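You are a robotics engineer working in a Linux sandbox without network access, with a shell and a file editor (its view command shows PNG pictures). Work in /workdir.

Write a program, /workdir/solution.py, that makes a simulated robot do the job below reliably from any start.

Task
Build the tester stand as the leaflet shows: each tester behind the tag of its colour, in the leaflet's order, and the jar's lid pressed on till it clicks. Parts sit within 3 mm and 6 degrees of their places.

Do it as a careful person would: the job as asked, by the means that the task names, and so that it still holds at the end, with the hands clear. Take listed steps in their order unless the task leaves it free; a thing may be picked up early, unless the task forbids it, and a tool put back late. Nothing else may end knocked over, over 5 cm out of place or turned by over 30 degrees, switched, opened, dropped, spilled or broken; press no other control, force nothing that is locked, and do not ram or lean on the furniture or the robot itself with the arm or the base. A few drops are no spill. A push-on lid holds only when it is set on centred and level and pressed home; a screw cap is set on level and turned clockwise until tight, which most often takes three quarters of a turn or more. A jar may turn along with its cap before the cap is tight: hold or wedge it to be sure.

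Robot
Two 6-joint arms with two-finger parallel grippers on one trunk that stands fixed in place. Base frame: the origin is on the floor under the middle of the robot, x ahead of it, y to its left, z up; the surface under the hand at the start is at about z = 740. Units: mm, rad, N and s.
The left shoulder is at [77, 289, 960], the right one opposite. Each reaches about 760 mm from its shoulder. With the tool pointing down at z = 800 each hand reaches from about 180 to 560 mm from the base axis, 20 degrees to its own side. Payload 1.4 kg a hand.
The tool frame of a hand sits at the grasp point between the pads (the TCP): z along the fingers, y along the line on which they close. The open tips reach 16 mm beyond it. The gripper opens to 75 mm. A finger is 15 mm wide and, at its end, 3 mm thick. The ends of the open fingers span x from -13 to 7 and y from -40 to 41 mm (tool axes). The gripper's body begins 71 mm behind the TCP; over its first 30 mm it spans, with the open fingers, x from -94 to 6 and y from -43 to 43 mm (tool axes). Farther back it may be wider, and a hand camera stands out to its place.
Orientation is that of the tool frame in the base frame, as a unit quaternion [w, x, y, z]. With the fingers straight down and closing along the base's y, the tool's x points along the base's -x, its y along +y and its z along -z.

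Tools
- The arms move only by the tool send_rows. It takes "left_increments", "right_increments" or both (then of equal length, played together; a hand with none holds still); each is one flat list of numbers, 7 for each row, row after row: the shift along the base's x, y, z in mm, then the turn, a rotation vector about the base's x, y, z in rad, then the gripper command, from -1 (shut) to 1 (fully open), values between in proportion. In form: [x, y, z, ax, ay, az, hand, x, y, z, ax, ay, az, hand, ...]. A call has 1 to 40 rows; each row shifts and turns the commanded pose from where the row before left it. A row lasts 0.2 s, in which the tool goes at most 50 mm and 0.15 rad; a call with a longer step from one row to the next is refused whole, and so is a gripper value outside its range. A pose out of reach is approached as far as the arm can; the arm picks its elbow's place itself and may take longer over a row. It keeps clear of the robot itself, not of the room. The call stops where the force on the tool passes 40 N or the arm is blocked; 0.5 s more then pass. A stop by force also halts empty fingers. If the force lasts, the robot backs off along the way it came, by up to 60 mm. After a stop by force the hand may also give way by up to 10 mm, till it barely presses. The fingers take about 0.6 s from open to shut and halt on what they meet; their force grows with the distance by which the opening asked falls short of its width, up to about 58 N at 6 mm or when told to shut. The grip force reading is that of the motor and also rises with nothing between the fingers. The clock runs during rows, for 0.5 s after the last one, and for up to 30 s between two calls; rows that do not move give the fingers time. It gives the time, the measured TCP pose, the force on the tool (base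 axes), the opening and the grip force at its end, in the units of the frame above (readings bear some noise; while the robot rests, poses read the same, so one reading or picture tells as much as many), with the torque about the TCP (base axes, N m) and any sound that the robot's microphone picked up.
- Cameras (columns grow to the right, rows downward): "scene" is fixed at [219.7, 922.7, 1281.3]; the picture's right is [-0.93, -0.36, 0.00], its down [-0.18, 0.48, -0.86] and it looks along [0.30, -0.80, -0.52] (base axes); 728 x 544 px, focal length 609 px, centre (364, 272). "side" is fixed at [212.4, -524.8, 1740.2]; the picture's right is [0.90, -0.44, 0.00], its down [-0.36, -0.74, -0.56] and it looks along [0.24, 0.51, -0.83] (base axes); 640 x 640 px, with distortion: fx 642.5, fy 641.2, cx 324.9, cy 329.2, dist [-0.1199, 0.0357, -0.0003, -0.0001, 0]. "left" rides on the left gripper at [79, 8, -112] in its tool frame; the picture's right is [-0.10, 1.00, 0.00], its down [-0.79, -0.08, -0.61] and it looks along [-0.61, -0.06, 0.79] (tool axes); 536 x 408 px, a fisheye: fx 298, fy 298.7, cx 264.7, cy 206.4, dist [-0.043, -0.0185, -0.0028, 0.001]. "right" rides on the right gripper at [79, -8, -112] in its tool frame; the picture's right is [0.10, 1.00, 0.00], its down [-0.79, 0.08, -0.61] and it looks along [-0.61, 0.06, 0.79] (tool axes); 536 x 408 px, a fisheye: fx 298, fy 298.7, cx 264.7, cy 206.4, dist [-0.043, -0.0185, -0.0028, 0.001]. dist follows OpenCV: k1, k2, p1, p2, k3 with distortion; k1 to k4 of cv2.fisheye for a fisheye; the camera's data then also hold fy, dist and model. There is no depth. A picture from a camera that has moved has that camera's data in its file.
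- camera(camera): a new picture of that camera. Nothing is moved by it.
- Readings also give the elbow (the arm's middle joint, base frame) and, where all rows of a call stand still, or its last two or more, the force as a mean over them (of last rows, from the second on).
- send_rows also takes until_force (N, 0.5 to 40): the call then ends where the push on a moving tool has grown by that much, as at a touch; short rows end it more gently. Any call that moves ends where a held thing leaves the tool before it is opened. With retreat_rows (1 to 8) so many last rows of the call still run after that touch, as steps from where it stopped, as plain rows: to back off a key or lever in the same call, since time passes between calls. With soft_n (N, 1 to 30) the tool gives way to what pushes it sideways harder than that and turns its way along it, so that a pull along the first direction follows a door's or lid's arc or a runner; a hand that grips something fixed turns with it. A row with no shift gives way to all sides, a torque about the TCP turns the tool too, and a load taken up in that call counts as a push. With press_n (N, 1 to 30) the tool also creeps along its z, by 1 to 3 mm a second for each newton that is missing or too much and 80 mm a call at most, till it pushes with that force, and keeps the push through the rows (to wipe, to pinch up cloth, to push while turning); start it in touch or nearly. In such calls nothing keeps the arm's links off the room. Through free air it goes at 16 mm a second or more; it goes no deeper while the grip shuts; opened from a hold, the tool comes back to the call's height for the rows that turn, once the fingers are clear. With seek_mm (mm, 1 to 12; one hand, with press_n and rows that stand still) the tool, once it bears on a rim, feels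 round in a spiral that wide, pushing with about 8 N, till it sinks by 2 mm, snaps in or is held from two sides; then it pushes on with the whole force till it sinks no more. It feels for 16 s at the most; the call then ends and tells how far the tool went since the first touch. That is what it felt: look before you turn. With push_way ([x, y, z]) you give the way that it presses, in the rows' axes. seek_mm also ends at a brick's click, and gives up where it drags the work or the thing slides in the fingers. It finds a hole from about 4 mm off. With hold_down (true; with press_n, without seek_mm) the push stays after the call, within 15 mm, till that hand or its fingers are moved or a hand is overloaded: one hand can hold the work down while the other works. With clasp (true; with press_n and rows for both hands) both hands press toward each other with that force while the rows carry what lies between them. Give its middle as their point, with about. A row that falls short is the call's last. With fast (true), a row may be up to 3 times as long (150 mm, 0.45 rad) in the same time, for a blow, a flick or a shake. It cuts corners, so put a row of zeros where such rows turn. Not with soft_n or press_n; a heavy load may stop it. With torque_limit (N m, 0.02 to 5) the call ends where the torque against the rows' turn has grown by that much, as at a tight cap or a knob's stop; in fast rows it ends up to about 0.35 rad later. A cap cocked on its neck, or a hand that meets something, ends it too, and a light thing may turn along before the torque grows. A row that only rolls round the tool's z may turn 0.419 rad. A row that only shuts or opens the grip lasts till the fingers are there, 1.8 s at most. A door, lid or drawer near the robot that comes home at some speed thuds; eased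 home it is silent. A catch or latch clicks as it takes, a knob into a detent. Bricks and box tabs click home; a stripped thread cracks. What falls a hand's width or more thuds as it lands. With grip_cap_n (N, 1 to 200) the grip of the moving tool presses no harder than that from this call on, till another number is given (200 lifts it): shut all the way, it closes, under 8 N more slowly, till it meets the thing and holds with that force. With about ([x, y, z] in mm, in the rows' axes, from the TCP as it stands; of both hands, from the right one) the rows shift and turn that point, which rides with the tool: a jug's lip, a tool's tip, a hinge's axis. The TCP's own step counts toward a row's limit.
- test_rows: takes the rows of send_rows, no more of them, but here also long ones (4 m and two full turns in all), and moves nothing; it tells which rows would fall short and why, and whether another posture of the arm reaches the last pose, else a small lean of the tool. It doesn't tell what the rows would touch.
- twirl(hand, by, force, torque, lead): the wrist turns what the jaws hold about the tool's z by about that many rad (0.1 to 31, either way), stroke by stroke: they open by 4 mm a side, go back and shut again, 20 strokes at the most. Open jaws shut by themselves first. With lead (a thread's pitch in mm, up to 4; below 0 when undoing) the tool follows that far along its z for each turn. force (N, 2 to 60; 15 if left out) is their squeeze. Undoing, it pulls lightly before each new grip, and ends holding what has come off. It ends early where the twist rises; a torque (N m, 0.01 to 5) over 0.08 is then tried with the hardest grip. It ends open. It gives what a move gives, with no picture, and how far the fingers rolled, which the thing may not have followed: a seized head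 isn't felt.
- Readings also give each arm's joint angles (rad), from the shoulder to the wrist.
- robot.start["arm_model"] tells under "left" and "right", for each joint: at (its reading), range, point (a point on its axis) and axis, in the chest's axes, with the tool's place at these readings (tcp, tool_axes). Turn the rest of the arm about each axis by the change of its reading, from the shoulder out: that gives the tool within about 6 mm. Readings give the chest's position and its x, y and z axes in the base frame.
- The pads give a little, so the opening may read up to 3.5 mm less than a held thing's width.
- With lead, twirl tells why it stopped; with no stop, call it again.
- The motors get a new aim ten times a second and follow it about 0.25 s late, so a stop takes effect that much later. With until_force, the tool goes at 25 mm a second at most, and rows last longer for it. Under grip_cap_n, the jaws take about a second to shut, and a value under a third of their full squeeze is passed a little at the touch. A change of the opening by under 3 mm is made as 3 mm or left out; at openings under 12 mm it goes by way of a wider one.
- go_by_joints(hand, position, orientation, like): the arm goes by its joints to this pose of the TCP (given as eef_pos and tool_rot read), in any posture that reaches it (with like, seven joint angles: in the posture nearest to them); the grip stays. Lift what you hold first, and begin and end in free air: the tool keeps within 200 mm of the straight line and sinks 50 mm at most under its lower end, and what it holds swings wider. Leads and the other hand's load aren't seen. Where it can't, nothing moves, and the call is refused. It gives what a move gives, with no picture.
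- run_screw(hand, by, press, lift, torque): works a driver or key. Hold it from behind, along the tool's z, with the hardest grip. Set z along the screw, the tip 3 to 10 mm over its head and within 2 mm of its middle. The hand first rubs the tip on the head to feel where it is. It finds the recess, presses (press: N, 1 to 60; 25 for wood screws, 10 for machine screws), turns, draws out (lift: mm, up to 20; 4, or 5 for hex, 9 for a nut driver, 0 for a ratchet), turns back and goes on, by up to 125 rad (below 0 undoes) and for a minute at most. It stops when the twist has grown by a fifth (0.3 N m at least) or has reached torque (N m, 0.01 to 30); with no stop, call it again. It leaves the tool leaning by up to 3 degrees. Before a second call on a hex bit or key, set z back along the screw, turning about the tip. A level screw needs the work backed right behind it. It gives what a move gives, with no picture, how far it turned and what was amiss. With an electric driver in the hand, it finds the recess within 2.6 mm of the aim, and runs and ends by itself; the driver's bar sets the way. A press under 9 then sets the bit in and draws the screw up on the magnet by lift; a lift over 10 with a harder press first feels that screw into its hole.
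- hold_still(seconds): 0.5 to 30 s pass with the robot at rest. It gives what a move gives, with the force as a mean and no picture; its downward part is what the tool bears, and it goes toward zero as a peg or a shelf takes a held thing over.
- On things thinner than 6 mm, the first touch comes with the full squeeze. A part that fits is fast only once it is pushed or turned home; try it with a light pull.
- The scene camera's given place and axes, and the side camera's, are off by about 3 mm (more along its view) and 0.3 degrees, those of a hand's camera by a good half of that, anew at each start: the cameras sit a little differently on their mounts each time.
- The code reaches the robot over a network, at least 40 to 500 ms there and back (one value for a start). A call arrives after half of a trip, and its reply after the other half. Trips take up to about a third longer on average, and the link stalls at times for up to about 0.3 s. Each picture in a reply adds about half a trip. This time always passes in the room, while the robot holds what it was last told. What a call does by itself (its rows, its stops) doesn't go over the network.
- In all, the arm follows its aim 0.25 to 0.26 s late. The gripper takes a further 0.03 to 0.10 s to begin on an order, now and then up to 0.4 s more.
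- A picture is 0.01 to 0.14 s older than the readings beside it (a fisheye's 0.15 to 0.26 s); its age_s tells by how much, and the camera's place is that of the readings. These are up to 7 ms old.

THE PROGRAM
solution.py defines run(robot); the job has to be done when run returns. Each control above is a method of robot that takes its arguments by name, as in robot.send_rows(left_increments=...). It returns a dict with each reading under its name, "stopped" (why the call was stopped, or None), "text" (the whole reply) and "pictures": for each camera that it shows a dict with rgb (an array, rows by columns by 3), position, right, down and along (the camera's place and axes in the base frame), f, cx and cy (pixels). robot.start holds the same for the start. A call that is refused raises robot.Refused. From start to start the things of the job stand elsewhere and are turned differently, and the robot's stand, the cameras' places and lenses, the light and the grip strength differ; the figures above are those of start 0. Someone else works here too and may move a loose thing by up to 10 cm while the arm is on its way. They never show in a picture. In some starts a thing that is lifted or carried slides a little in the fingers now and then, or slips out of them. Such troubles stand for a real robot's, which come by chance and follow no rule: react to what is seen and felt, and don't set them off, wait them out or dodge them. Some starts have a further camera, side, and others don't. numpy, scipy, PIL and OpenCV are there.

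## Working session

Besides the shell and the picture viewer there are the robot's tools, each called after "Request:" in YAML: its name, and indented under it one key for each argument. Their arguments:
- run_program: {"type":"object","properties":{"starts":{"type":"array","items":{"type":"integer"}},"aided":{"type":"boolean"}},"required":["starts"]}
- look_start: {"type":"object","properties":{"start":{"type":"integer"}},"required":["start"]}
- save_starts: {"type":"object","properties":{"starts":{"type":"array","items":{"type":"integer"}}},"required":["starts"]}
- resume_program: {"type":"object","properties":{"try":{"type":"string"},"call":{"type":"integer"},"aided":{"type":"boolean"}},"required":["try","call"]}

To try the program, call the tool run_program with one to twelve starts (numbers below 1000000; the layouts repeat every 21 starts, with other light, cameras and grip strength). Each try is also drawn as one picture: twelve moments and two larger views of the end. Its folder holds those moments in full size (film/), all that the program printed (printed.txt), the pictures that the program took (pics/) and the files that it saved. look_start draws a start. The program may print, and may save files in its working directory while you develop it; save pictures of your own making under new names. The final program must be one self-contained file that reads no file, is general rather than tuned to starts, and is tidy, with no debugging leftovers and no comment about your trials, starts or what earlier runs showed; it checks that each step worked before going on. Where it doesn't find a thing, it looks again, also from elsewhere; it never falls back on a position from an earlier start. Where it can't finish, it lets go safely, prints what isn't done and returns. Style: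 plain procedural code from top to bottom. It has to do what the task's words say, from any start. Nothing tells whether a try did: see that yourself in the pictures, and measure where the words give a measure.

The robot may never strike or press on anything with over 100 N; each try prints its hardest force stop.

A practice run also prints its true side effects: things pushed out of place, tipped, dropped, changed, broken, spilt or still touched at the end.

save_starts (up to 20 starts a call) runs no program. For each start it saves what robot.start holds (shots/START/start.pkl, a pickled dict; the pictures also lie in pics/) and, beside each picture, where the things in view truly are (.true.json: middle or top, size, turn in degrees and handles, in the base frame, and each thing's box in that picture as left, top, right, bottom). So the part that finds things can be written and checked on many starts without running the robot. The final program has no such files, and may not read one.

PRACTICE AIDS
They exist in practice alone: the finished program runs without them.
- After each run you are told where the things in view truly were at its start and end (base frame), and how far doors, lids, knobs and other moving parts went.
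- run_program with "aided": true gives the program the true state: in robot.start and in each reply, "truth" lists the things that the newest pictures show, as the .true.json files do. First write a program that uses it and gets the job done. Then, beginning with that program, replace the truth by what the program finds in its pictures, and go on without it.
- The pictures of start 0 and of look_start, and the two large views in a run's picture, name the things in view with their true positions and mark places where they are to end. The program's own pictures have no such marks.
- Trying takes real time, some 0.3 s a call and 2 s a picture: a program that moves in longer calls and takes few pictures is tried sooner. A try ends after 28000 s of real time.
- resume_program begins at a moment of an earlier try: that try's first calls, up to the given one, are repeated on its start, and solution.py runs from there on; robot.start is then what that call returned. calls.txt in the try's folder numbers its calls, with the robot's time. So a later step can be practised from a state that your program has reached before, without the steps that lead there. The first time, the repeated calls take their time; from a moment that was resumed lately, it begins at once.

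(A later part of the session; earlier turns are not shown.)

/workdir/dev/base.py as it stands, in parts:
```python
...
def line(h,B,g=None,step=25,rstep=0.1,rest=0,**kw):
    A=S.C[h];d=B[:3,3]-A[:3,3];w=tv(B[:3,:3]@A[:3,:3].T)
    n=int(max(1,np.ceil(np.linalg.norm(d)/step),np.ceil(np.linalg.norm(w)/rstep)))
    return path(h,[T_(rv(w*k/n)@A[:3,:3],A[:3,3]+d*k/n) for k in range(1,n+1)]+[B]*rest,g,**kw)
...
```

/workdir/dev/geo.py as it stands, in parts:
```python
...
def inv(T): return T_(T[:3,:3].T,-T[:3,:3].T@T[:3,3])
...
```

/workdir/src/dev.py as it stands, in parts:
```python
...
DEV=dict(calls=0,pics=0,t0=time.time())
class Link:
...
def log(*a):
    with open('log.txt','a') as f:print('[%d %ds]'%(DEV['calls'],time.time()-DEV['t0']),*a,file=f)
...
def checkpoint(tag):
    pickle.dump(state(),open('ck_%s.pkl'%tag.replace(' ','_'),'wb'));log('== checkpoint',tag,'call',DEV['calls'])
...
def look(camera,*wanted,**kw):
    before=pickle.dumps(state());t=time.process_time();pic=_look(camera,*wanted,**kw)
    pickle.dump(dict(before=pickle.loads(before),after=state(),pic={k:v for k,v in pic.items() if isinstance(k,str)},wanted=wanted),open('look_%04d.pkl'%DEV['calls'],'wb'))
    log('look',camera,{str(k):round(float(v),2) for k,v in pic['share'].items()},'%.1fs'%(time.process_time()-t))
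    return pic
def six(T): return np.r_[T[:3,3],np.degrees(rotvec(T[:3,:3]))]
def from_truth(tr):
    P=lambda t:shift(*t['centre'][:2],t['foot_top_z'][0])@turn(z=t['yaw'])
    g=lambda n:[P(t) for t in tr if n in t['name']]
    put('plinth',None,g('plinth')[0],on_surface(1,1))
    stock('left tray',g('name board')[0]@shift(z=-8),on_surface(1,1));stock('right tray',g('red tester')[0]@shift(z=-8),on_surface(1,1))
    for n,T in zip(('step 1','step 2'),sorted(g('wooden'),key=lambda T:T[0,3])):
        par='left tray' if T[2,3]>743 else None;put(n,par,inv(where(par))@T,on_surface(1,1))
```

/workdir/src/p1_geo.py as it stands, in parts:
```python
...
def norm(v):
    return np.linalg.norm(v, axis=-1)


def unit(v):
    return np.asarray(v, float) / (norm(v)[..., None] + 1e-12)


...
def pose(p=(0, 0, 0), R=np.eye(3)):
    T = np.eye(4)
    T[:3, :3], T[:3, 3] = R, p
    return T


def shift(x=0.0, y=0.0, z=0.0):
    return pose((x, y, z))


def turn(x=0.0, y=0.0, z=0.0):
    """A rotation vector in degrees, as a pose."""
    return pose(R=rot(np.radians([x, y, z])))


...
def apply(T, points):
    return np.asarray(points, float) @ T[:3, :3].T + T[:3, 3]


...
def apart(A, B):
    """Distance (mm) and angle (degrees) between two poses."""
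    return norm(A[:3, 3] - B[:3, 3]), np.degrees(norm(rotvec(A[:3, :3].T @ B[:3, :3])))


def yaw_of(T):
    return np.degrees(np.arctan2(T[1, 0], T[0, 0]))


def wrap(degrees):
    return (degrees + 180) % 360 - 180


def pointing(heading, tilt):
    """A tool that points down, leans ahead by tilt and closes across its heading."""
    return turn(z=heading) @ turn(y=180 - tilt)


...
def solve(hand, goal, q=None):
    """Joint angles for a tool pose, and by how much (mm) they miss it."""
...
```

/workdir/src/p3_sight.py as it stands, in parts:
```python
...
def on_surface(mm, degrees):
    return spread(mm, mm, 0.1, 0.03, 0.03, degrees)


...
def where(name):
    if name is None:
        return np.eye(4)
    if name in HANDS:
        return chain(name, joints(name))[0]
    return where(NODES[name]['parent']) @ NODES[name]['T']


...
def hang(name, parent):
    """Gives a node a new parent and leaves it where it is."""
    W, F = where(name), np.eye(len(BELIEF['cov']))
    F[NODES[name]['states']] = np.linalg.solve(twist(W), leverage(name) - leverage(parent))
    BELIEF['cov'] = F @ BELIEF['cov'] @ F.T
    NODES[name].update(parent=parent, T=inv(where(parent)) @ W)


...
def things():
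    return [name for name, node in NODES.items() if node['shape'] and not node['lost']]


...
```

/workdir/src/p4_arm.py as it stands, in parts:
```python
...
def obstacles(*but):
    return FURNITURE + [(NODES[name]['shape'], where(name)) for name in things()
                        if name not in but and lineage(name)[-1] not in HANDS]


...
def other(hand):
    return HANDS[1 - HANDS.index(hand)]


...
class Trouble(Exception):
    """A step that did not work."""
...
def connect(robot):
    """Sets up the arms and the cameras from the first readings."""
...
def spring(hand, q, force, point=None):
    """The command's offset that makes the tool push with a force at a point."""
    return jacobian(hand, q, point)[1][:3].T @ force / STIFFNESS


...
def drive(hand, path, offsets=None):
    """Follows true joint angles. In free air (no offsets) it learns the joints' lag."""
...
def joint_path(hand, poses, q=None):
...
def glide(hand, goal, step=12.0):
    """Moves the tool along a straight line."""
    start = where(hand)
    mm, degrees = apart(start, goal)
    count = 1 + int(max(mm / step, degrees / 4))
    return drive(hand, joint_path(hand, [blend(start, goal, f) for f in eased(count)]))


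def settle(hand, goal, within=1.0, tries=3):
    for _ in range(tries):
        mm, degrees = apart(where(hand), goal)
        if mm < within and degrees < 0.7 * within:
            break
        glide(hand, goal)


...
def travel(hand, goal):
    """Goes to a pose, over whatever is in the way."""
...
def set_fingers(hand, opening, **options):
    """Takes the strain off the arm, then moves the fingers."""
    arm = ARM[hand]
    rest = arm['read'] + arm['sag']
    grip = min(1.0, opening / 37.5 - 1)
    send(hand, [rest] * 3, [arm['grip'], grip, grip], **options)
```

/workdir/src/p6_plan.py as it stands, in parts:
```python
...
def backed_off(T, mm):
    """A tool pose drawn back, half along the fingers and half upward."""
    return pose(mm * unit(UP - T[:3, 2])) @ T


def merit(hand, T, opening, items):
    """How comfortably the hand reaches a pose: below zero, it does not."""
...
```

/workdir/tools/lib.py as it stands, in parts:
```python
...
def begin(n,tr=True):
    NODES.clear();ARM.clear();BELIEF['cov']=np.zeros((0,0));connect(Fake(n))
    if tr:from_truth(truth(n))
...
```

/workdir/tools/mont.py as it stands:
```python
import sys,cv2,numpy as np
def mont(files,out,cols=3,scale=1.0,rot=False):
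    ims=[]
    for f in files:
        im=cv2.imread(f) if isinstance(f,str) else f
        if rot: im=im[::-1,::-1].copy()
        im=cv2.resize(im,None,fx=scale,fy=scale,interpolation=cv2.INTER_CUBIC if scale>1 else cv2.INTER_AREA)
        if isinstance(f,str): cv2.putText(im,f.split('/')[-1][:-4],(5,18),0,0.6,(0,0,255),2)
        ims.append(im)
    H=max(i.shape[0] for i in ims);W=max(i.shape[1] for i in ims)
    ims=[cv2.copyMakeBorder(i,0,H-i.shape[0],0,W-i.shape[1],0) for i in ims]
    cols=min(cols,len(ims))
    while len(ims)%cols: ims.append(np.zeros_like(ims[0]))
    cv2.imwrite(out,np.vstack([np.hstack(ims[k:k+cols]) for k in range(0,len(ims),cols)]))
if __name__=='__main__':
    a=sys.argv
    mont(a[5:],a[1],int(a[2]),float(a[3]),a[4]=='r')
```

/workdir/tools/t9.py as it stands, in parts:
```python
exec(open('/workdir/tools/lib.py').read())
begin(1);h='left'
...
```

```bash
cd /workdir && cat > src/p7_drag.py <<'E'


# ----------------------------------------------- bringing the plinth in reach
# The plinth is too heavy to lift. A hand pinches the wall beside a slot and
# slides it; value iteration over x, y and yaw chooses the strokes.

GRID_LOW, GRID_STEP, GRID_SIZE = np.array([245, -130, -180.0]), np.array([15, 15, 10.0]), (27, 32, 36)
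HANDLES = [np.array([x, y, 26.5]) for x in (-107.1, 107.1) for y in (-18, 76)]
STAGES = 25.0 * np.arange(1, 7)
SLIDING_FORCE, FRICTION_RADIUS = 14.5, 135.0


def cell(states):
    index = np.round((states - GRID_LOW) / GRID_STEP).astype(int)
    return np.ravel_multi_index(index.T, GRID_SIZE, ('clip', 'clip', 'wrap'))


def turned(states, x, y):
    """The points at x and y on plinths that stand at x, y and yaw."""
    c, s = np.cos(np.radians(states[:, 2])), np.sin(np.radians(states[:, 2]))
    return states[:, :2] + np.c_[c * x - s * y, s * x + c * y]


def crowding(states):
    """What it costs for the plinth to come near other things or the table's edge."""
    free, origin = np.ones((500, 500), np.uint8), np.array([0, -400])
    free[:, :60], free[:, 358:] = 0, 0
    for name in things():
        if name != 'plinth' and NODES[name]['parent'] is None:
            outline = (apply(where(name), NODES[name]['shape']['skin'])[:, :2] - origin) / 2
            cv2.fillConvexPoly(free, cv2.convexHull(outline.astype(np.int32)), 0)
    field = 2 * (cv2.distanceTransform(free, cv2.DIST_L2, 5) - cv2.distanceTransform(1 - free, cv2.DIST_L2, 5))
    room = np.full(len(states), 60.0)
    for f, side in itertools.product(np.linspace(-1, 1, 15), (-1, 1)):
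        for x, y in ((115 * f, 95 * side), (115 * side, 95 * f)):
            column, row = np.clip((turned(states, x, y) - origin) / 2, 0, 499).astype(int).T
            room = np.minimum(room, field[row, column])
    return (np.maximum(48 - room, 0) / 26) ** 3


def misplacement(states):
    off = np.c_[states[:, :2] - (405, 70), wrap(states[:, 2] + 30)]
    return ((off / (36, 65, 27)) ** 4).sum(1)


def can_pinch(states, handle):
    """A rough test of reach, for each hand and each way round."""
    at, answers = turned(states, *handle[:2]), []
    for hand, flip in itertools.product(HANDS, (90, -90)):
        out, heading = at - ARM[hand]['base'][:2], np.radians(states[:, 2] + flip)
        way = np.c_[np.cos(heading), np.sin(heading)]
        ahead = (way * unit(out)).sum(1)
        wrist = np.where(ahead > 0.3, -50, 45)[:, None] * way
        answers.append((ahead > -0.25) & (abs(norm(out + wrist) - 355) < 150)
                       & (at[:, 0] + np.minimum(wrist, -85 * way)[:, 0] > 225))
    return np.array(answers)


def slide(handle, way, length):
    """The plinth's motion, in its own frame, when a handle is drawn along a line.

    Gives x, y and yaw for every 5 mm, and the force that this takes.
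    """
    state, course, forces = np.zeros((1, 3)), [], []
    for _ in range(round(length / 5)):
        lever = (turned(state, -handle[1], handle[0]) - state[:, :2])[0] / FRICTION_RADIUS
        move = np.linalg.solve(np.eye(2) + np.outer(lever, lever), way)
        state = state + 5 * np.r_[move, np.degrees(lever @ move / FRICTION_RADIUS)]
        course.append(state[0])
        forces.append(SLIDING_FORCE * move / np.sqrt(move @ way))
    return np.array(course), np.array(forces)


STROKES = [(k, np.array([np.cos(a), np.sin(a)]), length) for k in range(len(HANDLES))
           for a in np.radians(range(0, 360, 20)) for length in STAGES]


def stroke_table(states, crowd, reach):
    """For each stroke from each state: its cost and the cell in which it ends."""
    costs, ends = [], []
    for k, way, length in STROKES:
        if length == STAGES[0]:
            cost, able, course = np.ones(len(states)), reach[k][:, cell(states)], slide(HANDLES[k], way, STAGES[-1])[0]
        x, y, yaw = course[round(length / 5) - 1]
        end = cell(np.c_[turned(states, x, y), states[:, 2] + yaw])
        cost, able = cost + 0.08 + 0.4 * crowd[end], able & reach[k][:, end]
        costs.append(np.where(able.any(0), cost, 1e6).astype(np.float32))
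        ends.append(end.astype(np.int32))
    return np.array(costs), np.array(ends)


def plan_strokes():
    """The strokes that are worth making from where the plinth stands, best first."""
    grid = GRID_LOW + GRID_STEP * np.indices(GRID_SIZE).reshape(3, -1).T
    crowd, reach = crowding(grid), [can_pinch(grid, handle) for handle in HANDLES]
    costs, ends = stroke_table(grid, crowd, reach)
    value = (misplacement(grid) + crowd).astype(np.float32)
    for _ in range(14):
        value = np.minimum(value, (costs + value[ends]).min(0))
    here = np.array([[*where('plinth')[:2, 3], yaw_of(where('plinth'))]])
    costs, ends = stroke_table(here, crowd, reach)
    total = (costs + value[ends])[:, 0]
    worth = min(misplacement(here)[0] + crowding(here)[0] - 0.5, total.min() + 10)
    return [STROKES[k] for k in np.argsort(total) if total[k] < worth]


def stroke_poses(handle, way, length):
    """The plinth's poses along a stroke, and the forces on it."""
    W, (course, forces) = where('plinth'), slide(handle, way, length)
    return [W] + [W @ shift(x, y) @ turn(z=yaw) for x, y, yaw in course], forces @ W[:3, :2].T


def choose_pinch(handle, poses):
    options, items = [], obstacles('plinth')
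    for hand, heading, tilt in itertools.product(HANDS, (90, -90), (0, 15, 30, 40)):
        grasp = pose(handle) @ pointing(heading, tilt)
        worst = min(merit(hand, W @ grasp, 21, items) for W in poses[::5])
        options.append((worst - tilt / 30, worst, hand, grasp))
    return max(options, key=lambda option: option[0])[1:]


def drag(hand, grasp, poses, forces):
    if not grip(hand, 'plinth', grasp, 21, 16):
        return
    moved = where(hand) @ inv(poses[0] @ grasp)
    path = joint_path(hand, [moved @ W @ grasp for W in poses[:1] * 3 + poses[2::2] + poses[-1:] * 3])
    forces = [0.4 * forces[0], 0.8 * forces[0], forces[0], *forces[1::2], 0.8 * forces[-1], 0.4 * forces[-1], 0 * UP]
    hang('plinth', hand)
    drive(hand, path, [spring(hand, q, force) for q, force in zip(path, forces)])
    set_fingers(hand, 0)
    W = where('plinth')
    put('plinth', None, shift(*W[:2, 3], TABLE) @ turn(z=yaw_of(W)), on_surface(8, 5))
    let_go(hand, 21)


def bring_plinth():
    for _ in range(16):
        locate('plinth')
        for k, way, length in plan_strokes():
            poses, forces = stroke_poses(HANDLES[k], way, length)
            worst, hand, grasp = choose_pinch(HANDLES[k], poses)
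            if worst > 2:
                park(other(hand))
                drag(hand, grasp, poses, forces)
                break
        else:
            break
    if misplacement(np.array([[*where('plinth')[:2, 3], yaw_of(where('plinth'))]]))[0] > 12:
        raise Trouble('the plinth could not be brought within reach')
E
cat > tools/t10.py <<'E'
exec(open('/workdir/tools/lib.py').read())
import sys
ims=[]
for n in map(int,sys.argv[1:]):
    begin(n);im=np.full((500,330,3),255,np.uint8);P=lambda p:np.c_[(p[:,0]-100)/2,(650-p[:,1])/2].astype(np.int32)
    def outline(name,col):
        cv2.polylines(im,[cv2.convexHull(P(apply(where(name),NODES[name]['shape']['skin'])))],True,col,1,cv2.LINE_AA)
    for name in things():
        if NODES[name]['parent'] is None:outline(name,(0,0,0))
    t=time.time();seq=[]
    for it in range(16):
        for j,(k,way,length) in enumerate(plan_strokes()):
            poses,forces=stroke_poses(HANDLES[k],way,length);worst,hand,grasp=choose_pinch(HANDLES[k],poses)
            if worst>2:break
        else:break
        room=min(60-(48-0)+48-26*crowding(np.array([[*W[:2,3],yaw_of(W)]]))[0]**(1/3)-12 for W in poses[1::3])
        NODES['plinth']['T']=poses[-1]@shift(*RNG.normal(size=2)*7)@turn(z=RNG.normal()*3)
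        seq.append('%s%d:%d r%d%s'%(hand[0],k,length,room,'*'*j));outline('plinth',(255,160,160))
    outline('plinth',(0,0,255));cv2.putText(im,str(n),(5,20),0,.7,(0,0,0));ims.append(im)
    print(n,seq,where('plinth')[:2,3],round(yaw_of(where('plinth'))),'%.0fs'%(time.time()-t),flush=True)
cv2.imwrite('viz/drag%s.png'%sys.argv[1],np.hstack(ims))
E
(python tools/t10.py 0 2 4 7 11 13 14 16 18 19 > /tmp/a.txt & python tools/t10.py 1 3 5 6 8 9 10 12 15 17 20 >/tmp/b.txt; wait); cat /tmp/a.txt /tmp/b.txt
```

```text
0 ['l0:150 r28', 'l2:50 r48', 'l1:100 r48'] [429.5  89.8] -19 10s
2 ['l2:125 r33', 'l0:75 r39', 'l0:150 r37', 'l3:100 r45', 'l3:100 r42', 'l0:100 r33'] [379.2 142.6] -66 16s
4 ['l0:100 r26', 'l0:150 r30', 'l2:100 r38'] [393.7  73.8] -5 9s
7 ['r1:100 r27', 'l3:100 r36', 'r0:125 r38', 'l0:50 r38', 'l2:125 r39', 'l3:75 r42**', 'l1:125 r44', 'l1:50 r48'] [398.   34.6] -8 21s
11 ['l0:50 r36', 'l1:150 r24'] [431.3 107. ] -52 6s
13 ['r2:75 r48', 'l0:75 r37', 'r3:150 r35', 'r2:100 r44', 'l0:125 r42', 'l0:100 r39'] [409.9  36.8] -57 16s
14 ['l2:125 r30', 'l0:75 r24', 'l3:150 r22', 'r2:75 r40', 'l0:125 r21', 'r2:50 r19', 'l0:75 r18'] [432.9  72.7] -38 18s
16 ['r1:100 r32', 'l2:125 r36', 'r1:150 r32', 'r0:150 r48', 'l3:75 r45', 'l3:100 r48', 'l0:125 r48'] [378.6  69. ] -1 18s
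18 ['l0:150 r34', 'l3:150 r31', 'l0:150 r43', 'l1:50 r48', 'l2:75 r40'] [388.5 137.7] -53 13s
19 ['l2:150 r44', 'l0:150 r41', 'l3:150 r27', 'l1:150 r40', 'l2:150 r27'] [390.  130.1] -45 13s
1 ['l0:100 r31', 'r0:75 r40'] [400.1 122.3] -8 7s
3 ['l0:150 r32', 'l3:50 r48'] [397.4 113. ] 1 7s
5 ['l0:75 r24', 'l3:25 r16', 'l0:150 r28', 'l1:150 r41', 'r2:150 r41'] [398.1  88.8] -35 13s
6 ['l0:125 r44', 'l2:100 r48'] [379.5  79.1] -6 6s
8 ['l1:150 r30', 'l0:100 r19', 'l0:75 r23*', 'l2:25 r48', 'l3:150 r30**', 'l1:100 r39', 'l3:75 r44'] [393.  111.9] -12 18s
9 ['r0:125 r30'] [404.7  55.6] -29 4s
10 ['l0:75 r48'] [420.  124.2] -11 4s
12 ['l1:125 r34'] [405.6 121.7] -27 4s
15 ['l0:150 r35', 'l1:50 r28'] [389.  125.1] -50 7s
17 ['l0:125 r24'] [382.  114.2] -26 5s
20 ['r0:100 r48'] [404.1  46.7] -18 4s
```

```bash
cd /workdir && git init -q 2>/dev/null; mv src/p7_drag.py src/p8_drag.py && cat > src/p7_hand.py <<'E'


# ---------------------------------------------------------------- handling

def park(hand):
    side = 1 if hand == 'left' else -1
    goal = shift(330, 420 * side, 1000) @ pointing(0, 0)
    if apart(where(hand), goal)[0] > 60:
        travel(hand, goal)


def locate(name):
    for camera in ('left', 'right', 'scene'):
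        look(camera, name)


def grip(hand, name, grasp, opening, width, hover=18):
    """Closes the fingers on a thing; grasp is the tool's pose in the thing's frame."""
    if abs(ARM[hand]['opening'] - opening) > 2:
        set_fingers(hand, opening)
    travel(hand, backed_off(where(name) @ grasp, hover + 30))
    look(hand, name)
    glide(hand, backed_off(where(name) @ grasp, hover))
    look(hand, name)
    settle(hand, backed_off(where(name) @ grasp, hover))
    log('hover', six(inv(backed_off(where(name) @ grasp, hover)) @ where(hand)))
    glide(hand, where(name) @ grasp, 6)
    log('in', six(inv(where(name) @ grasp) @ where(hand)), ARM[hand]['lag'] * 1e3, ARM[hand]['sag'] * 1e3)
    set_fingers(hand, 0)
    log('shut', six(inv(where(name) @ grasp) @ where(hand)), ARM[hand]['opening'])
    if abs(ARM[hand]['opening'] - (width - 1.5)) < 3.5:
        return True
    let_go(hand, opening)
    return False


def let_go(hand, opening):
    set_fingers(hand, opening)
    glide(hand, backed_off(where(hand), 50))
E
cat > dev/r1.py <<'E'
def run(robot):
    connect(Link(robot));from_truth(robot.start['truth'])
    for h in HANDS: fit(dict(robot.start['pictures'][h],node='camera '+h),[h+' +',h+' -'],0.5)
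    global drag
    d0=drag
    def drag(hand,grasp,poses,forces):
        log('DRAG',hand,six(poses[0]),'->',six(poses[-1]),grasp[:3,3],'tilt',np.degrees(np.arccos(-grasp[2,2])).round())
        d0(hand,grasp,poses,forces);log('belief',six(where('plinth')));look(hand,'plinth');log('seen',six(where('plinth')),[(t['centre'],t['yaw']) for t in DEV['truth'] if 'plinth' in t['name']])
    bring_plinth();checkpoint('dragged')
E
cat > b.sh <<'E'
#!/bin/sh
cat src/p[0-9]*.py src/dev.py "$@" > solution.py && python -c "import ast;ast.parse(open('solution.py').read())"
E
chmod +x b.sh; ./b.sh dev/r1.py; printf 'runs\nshots\nviz\npics\nstart0\n*.pkl\n' > .gitignore; git add -A >/dev/null 2>&1; git commit -qm drag 2>&1 | tail -1
```

```text
bash: line 122: git: command not found
```

Request:
run_program:
  starts: [0]
  aided: true

```text
start 0: the program crashed; ended at 45 s after 34 calls; force stops 0; side effects: none; picture: runs/011_start0/film.png
truly, at the start (base frame, mm): pink stone plinth middle [520.0, 94.0, 750.0], turned 31.0 degrees; stepped side middle [619.0, 451.0, 825.0], turned 4.0 degrees; stepped side middle [662.0, 454.0, 825.0], turned 4.0 degrees; wooden step middle [320.0, 409.0, 748.0], turned -101.0 degrees; wooden step middle [516.0, 389.0, 754.0], turned -86.0 degrees; name board middle [578.0, 393.0, 778.0], turned -86.0 degrees; red scent tag middle [475.0, -191.0, 763.0], turned -95.0 degrees; red tester middle [583.0, -270.0, 784.0], turned -95.0 degrees; orange scent tag middle [463.0, -331.0, 763.0], turned -95.0 degrees; orange tester middle [649.0, -206.0, 784.0], turned -95.0 degrees; yellow scent tag middle [435.0, -188.0, 763.0], turned -95.0 degrees; yellow tester middle [643.0, -275.0, 784.0], turned -95.0 degrees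; green scent tag middle [469.0, -261.0, 763.0], turned -95.0 degrees; green tester middle [577.0, -340.0, 784.0], turned -95.0 degrees; blue scent tag middle [424.0, -327.0, 763.0], turned -95.0 degrees; blue tester middle [637.0, -345.0, 784.0], turned -95.0 degrees
truly, at the end (base frame, mm): pink stone plinth middle [374.0, 51.0, 750.0], turned 1.0 degrees; stepped side middle [619.0, 451.0, 825.0], turned 4.0 degrees; stepped side middle [662.0, 454.0, 825.0], turned 4.0 degrees; wooden step middle [320.0, 409.0, 748.0], turned -101.0 degrees; wooden step middle [516.0, 389.0, 754.0], turned -86.0 degrees; name board middle [578.0, 393.0, 778.0], turned -86.0 degrees; red scent tag middle [475.0, -191.0, 763.0], turned -95.0 degrees; red tester middle [583.0, -270.0, 784.0], turned -95.0 degrees; orange scent tag middle [463.0, -331.0, 763.0], turned -95.0 degrees; orange tester middle [649.0, -206.0, 784.0], turned -95.0 degrees; yellow scent tag middle [435.0, -188.0, 763.0], turned -95.0 degrees; yellow tester middle [643.0, -275.0, 784.0], turned -95.0 degrees; green scent tag middle [469.0, -261.0, 763.0], turned -95.0 degrees; green tester middle [577.0, -340.0, 784.0], turned -95.0 degrees; blue scent tag middle [424.0, -327.0, 763.0], turned -95.0 degrees; blue tester middle [637.0, -345.0, 784.0], turned -95.0 degrees
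Traceback (most recent call last):
  File "solution.py", line 1298, in run
    bring_plinth();checkpoint('dragged')
    ~~~~~~~~~~~~^^
  File "solution.py", line 1239, in bring_plinth
    drag(hand, grasp, poses, forces)
    ~~~~^^^^^^^^^^^^^^^^^^^^^^^^^^^^
  File "solution.py", line 1297, in drag
    d0(hand,grasp,poses,forces);log('belief',six(where('plinth')));look(hand,'plinth');log('seen',six(where('plinth')),[(t['centre'],t['yaw']) for t in DEV['truth'] if 'plinth' in t['name']])
    ~~^^^^^^^^^^^^^^^^^^^^^^^^^
  File "solution.py", line 1228, in drag
    let_go(hand, 21)
    ~~~~~~^^^^^^^^^^
  File "solution.py", line 1095, in let_go
    glide(hand, backed_off(where(hand), 50))
    ~~~~~^^^^^^^^^^^^^^^^^^^^^^^^^^^^^^^^^^^
  File "solution.py", line 892, in glide
    return drive(hand, joint_path(hand, [blend(start, goal, f) for f in eased(count)]))
                       ~~~~~~~~~~^^^^^^^^^^^^^^^^^^^^^^^^^^^^^^^^^^^^^^^^^^^^^^^^^^^^^
  File "solution.py", line 882, in joint_path
    raise Trouble('a pose is out of reach')
<run_path>.Trouble: a pose is out of reach
```

```bash
cd /workdir && cat runs/011_start0/log.txt; tail -12 runs/011_start0/calls.txt | cut -c1-200
```

```text
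[1 1s] look left {'room': 0.86, 'plinth': 0.84} 0.5s
[2 2s] look right {'room': 0.81, 'plinth': 0.95} 0.3s
[3 3s] look scene {'room': 0.91, 'plinth': 0.96} 0.5s
[4 6s] DRAG left [520.   93.9 740.   -0.   -0.   31.2] -> [390.9  85.2 740.   -0.   -0.   11.6] [-107.1  -18.    26.5] tilt 0.0
[7 8s] look left {'room': 0.0, 'plinth': 1.0} 0.2s
[9 9s] look left {'room': 0.0, 'plinth': 0.95} 0.2s
[12 10s] hover [-0.1  0.4  0.6 -0.1 -0.  -0. ]
[13 10s] in [-0.2 -0.6 -1.7  0.1 -0.3 -0. ] [ 3.7 16.6  5.1  5.2  7.   6.1] [-0.7 -1.  -4.4  1.1  0.3 -0.8]
[14 10s] shut [-0.   0.2 -1.7 -0.1 -0.2 -0. ] 15.6
[18 14s] belief [386.5  89.  740.    0.    0.   12.2]
[19 14s] look left {'room': 0.92, 'plinth': 1.0} 0.3s
[19 14s] seen [392.2  81.7 740.   -0.    0.   12.2] [([392.0, 80.0, 750.0], 12.0)]
[20 15s] look left {'room': 0.94, 'plinth': 1.0} 0.2s
[21 16s] look right {'room': 0.83, 'plinth': 0.93} 0.3s
[22 17s] look scene {'room': 0.91, 'plinth': 0.99} 0.5s
[22 19s] DRAG left [392.9  79.5 740.1  -0.    0.   12.3] -> [378.2  50.7 740.1  -0.    0.    2.4] [107.1 -18.   26.5] tilt 0.0
[24 21s] look left {'room': 0.0, 'plinth': 1.0} 0.2s
[26 22s] look left {'room': 0.0, 'plinth': 0.96} 0.2s
[29 23s] hover [ 1.   0.1  1.2 -0.1  0.1  0. ]
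[30 23s] in [ 0.1  0.7 -2.9  0.  -0.1  0. ] [ 3.8 17.1  3.5  3.6  6.   7.5] [-0.5 -8.3  4.2 -7.2 -1.4 -2.3]
[31 24s] shut [ 0.7  0.9 -2.4 -0.2 -0.2 -0.1] 15.6
23 32.7 s send_rows
24 32.7 s camera
25 34.3 s send_rows
26 34.4 s camera
27 35.4 s send_rows
28 36.1 s send_rows
29 36.9 s send_rows
30 38.1 s send_rows
31 39.5 s send_rows
32 42.2 s send_rows
33 43.4 s send_rows
34 44.6 s send_rows
```

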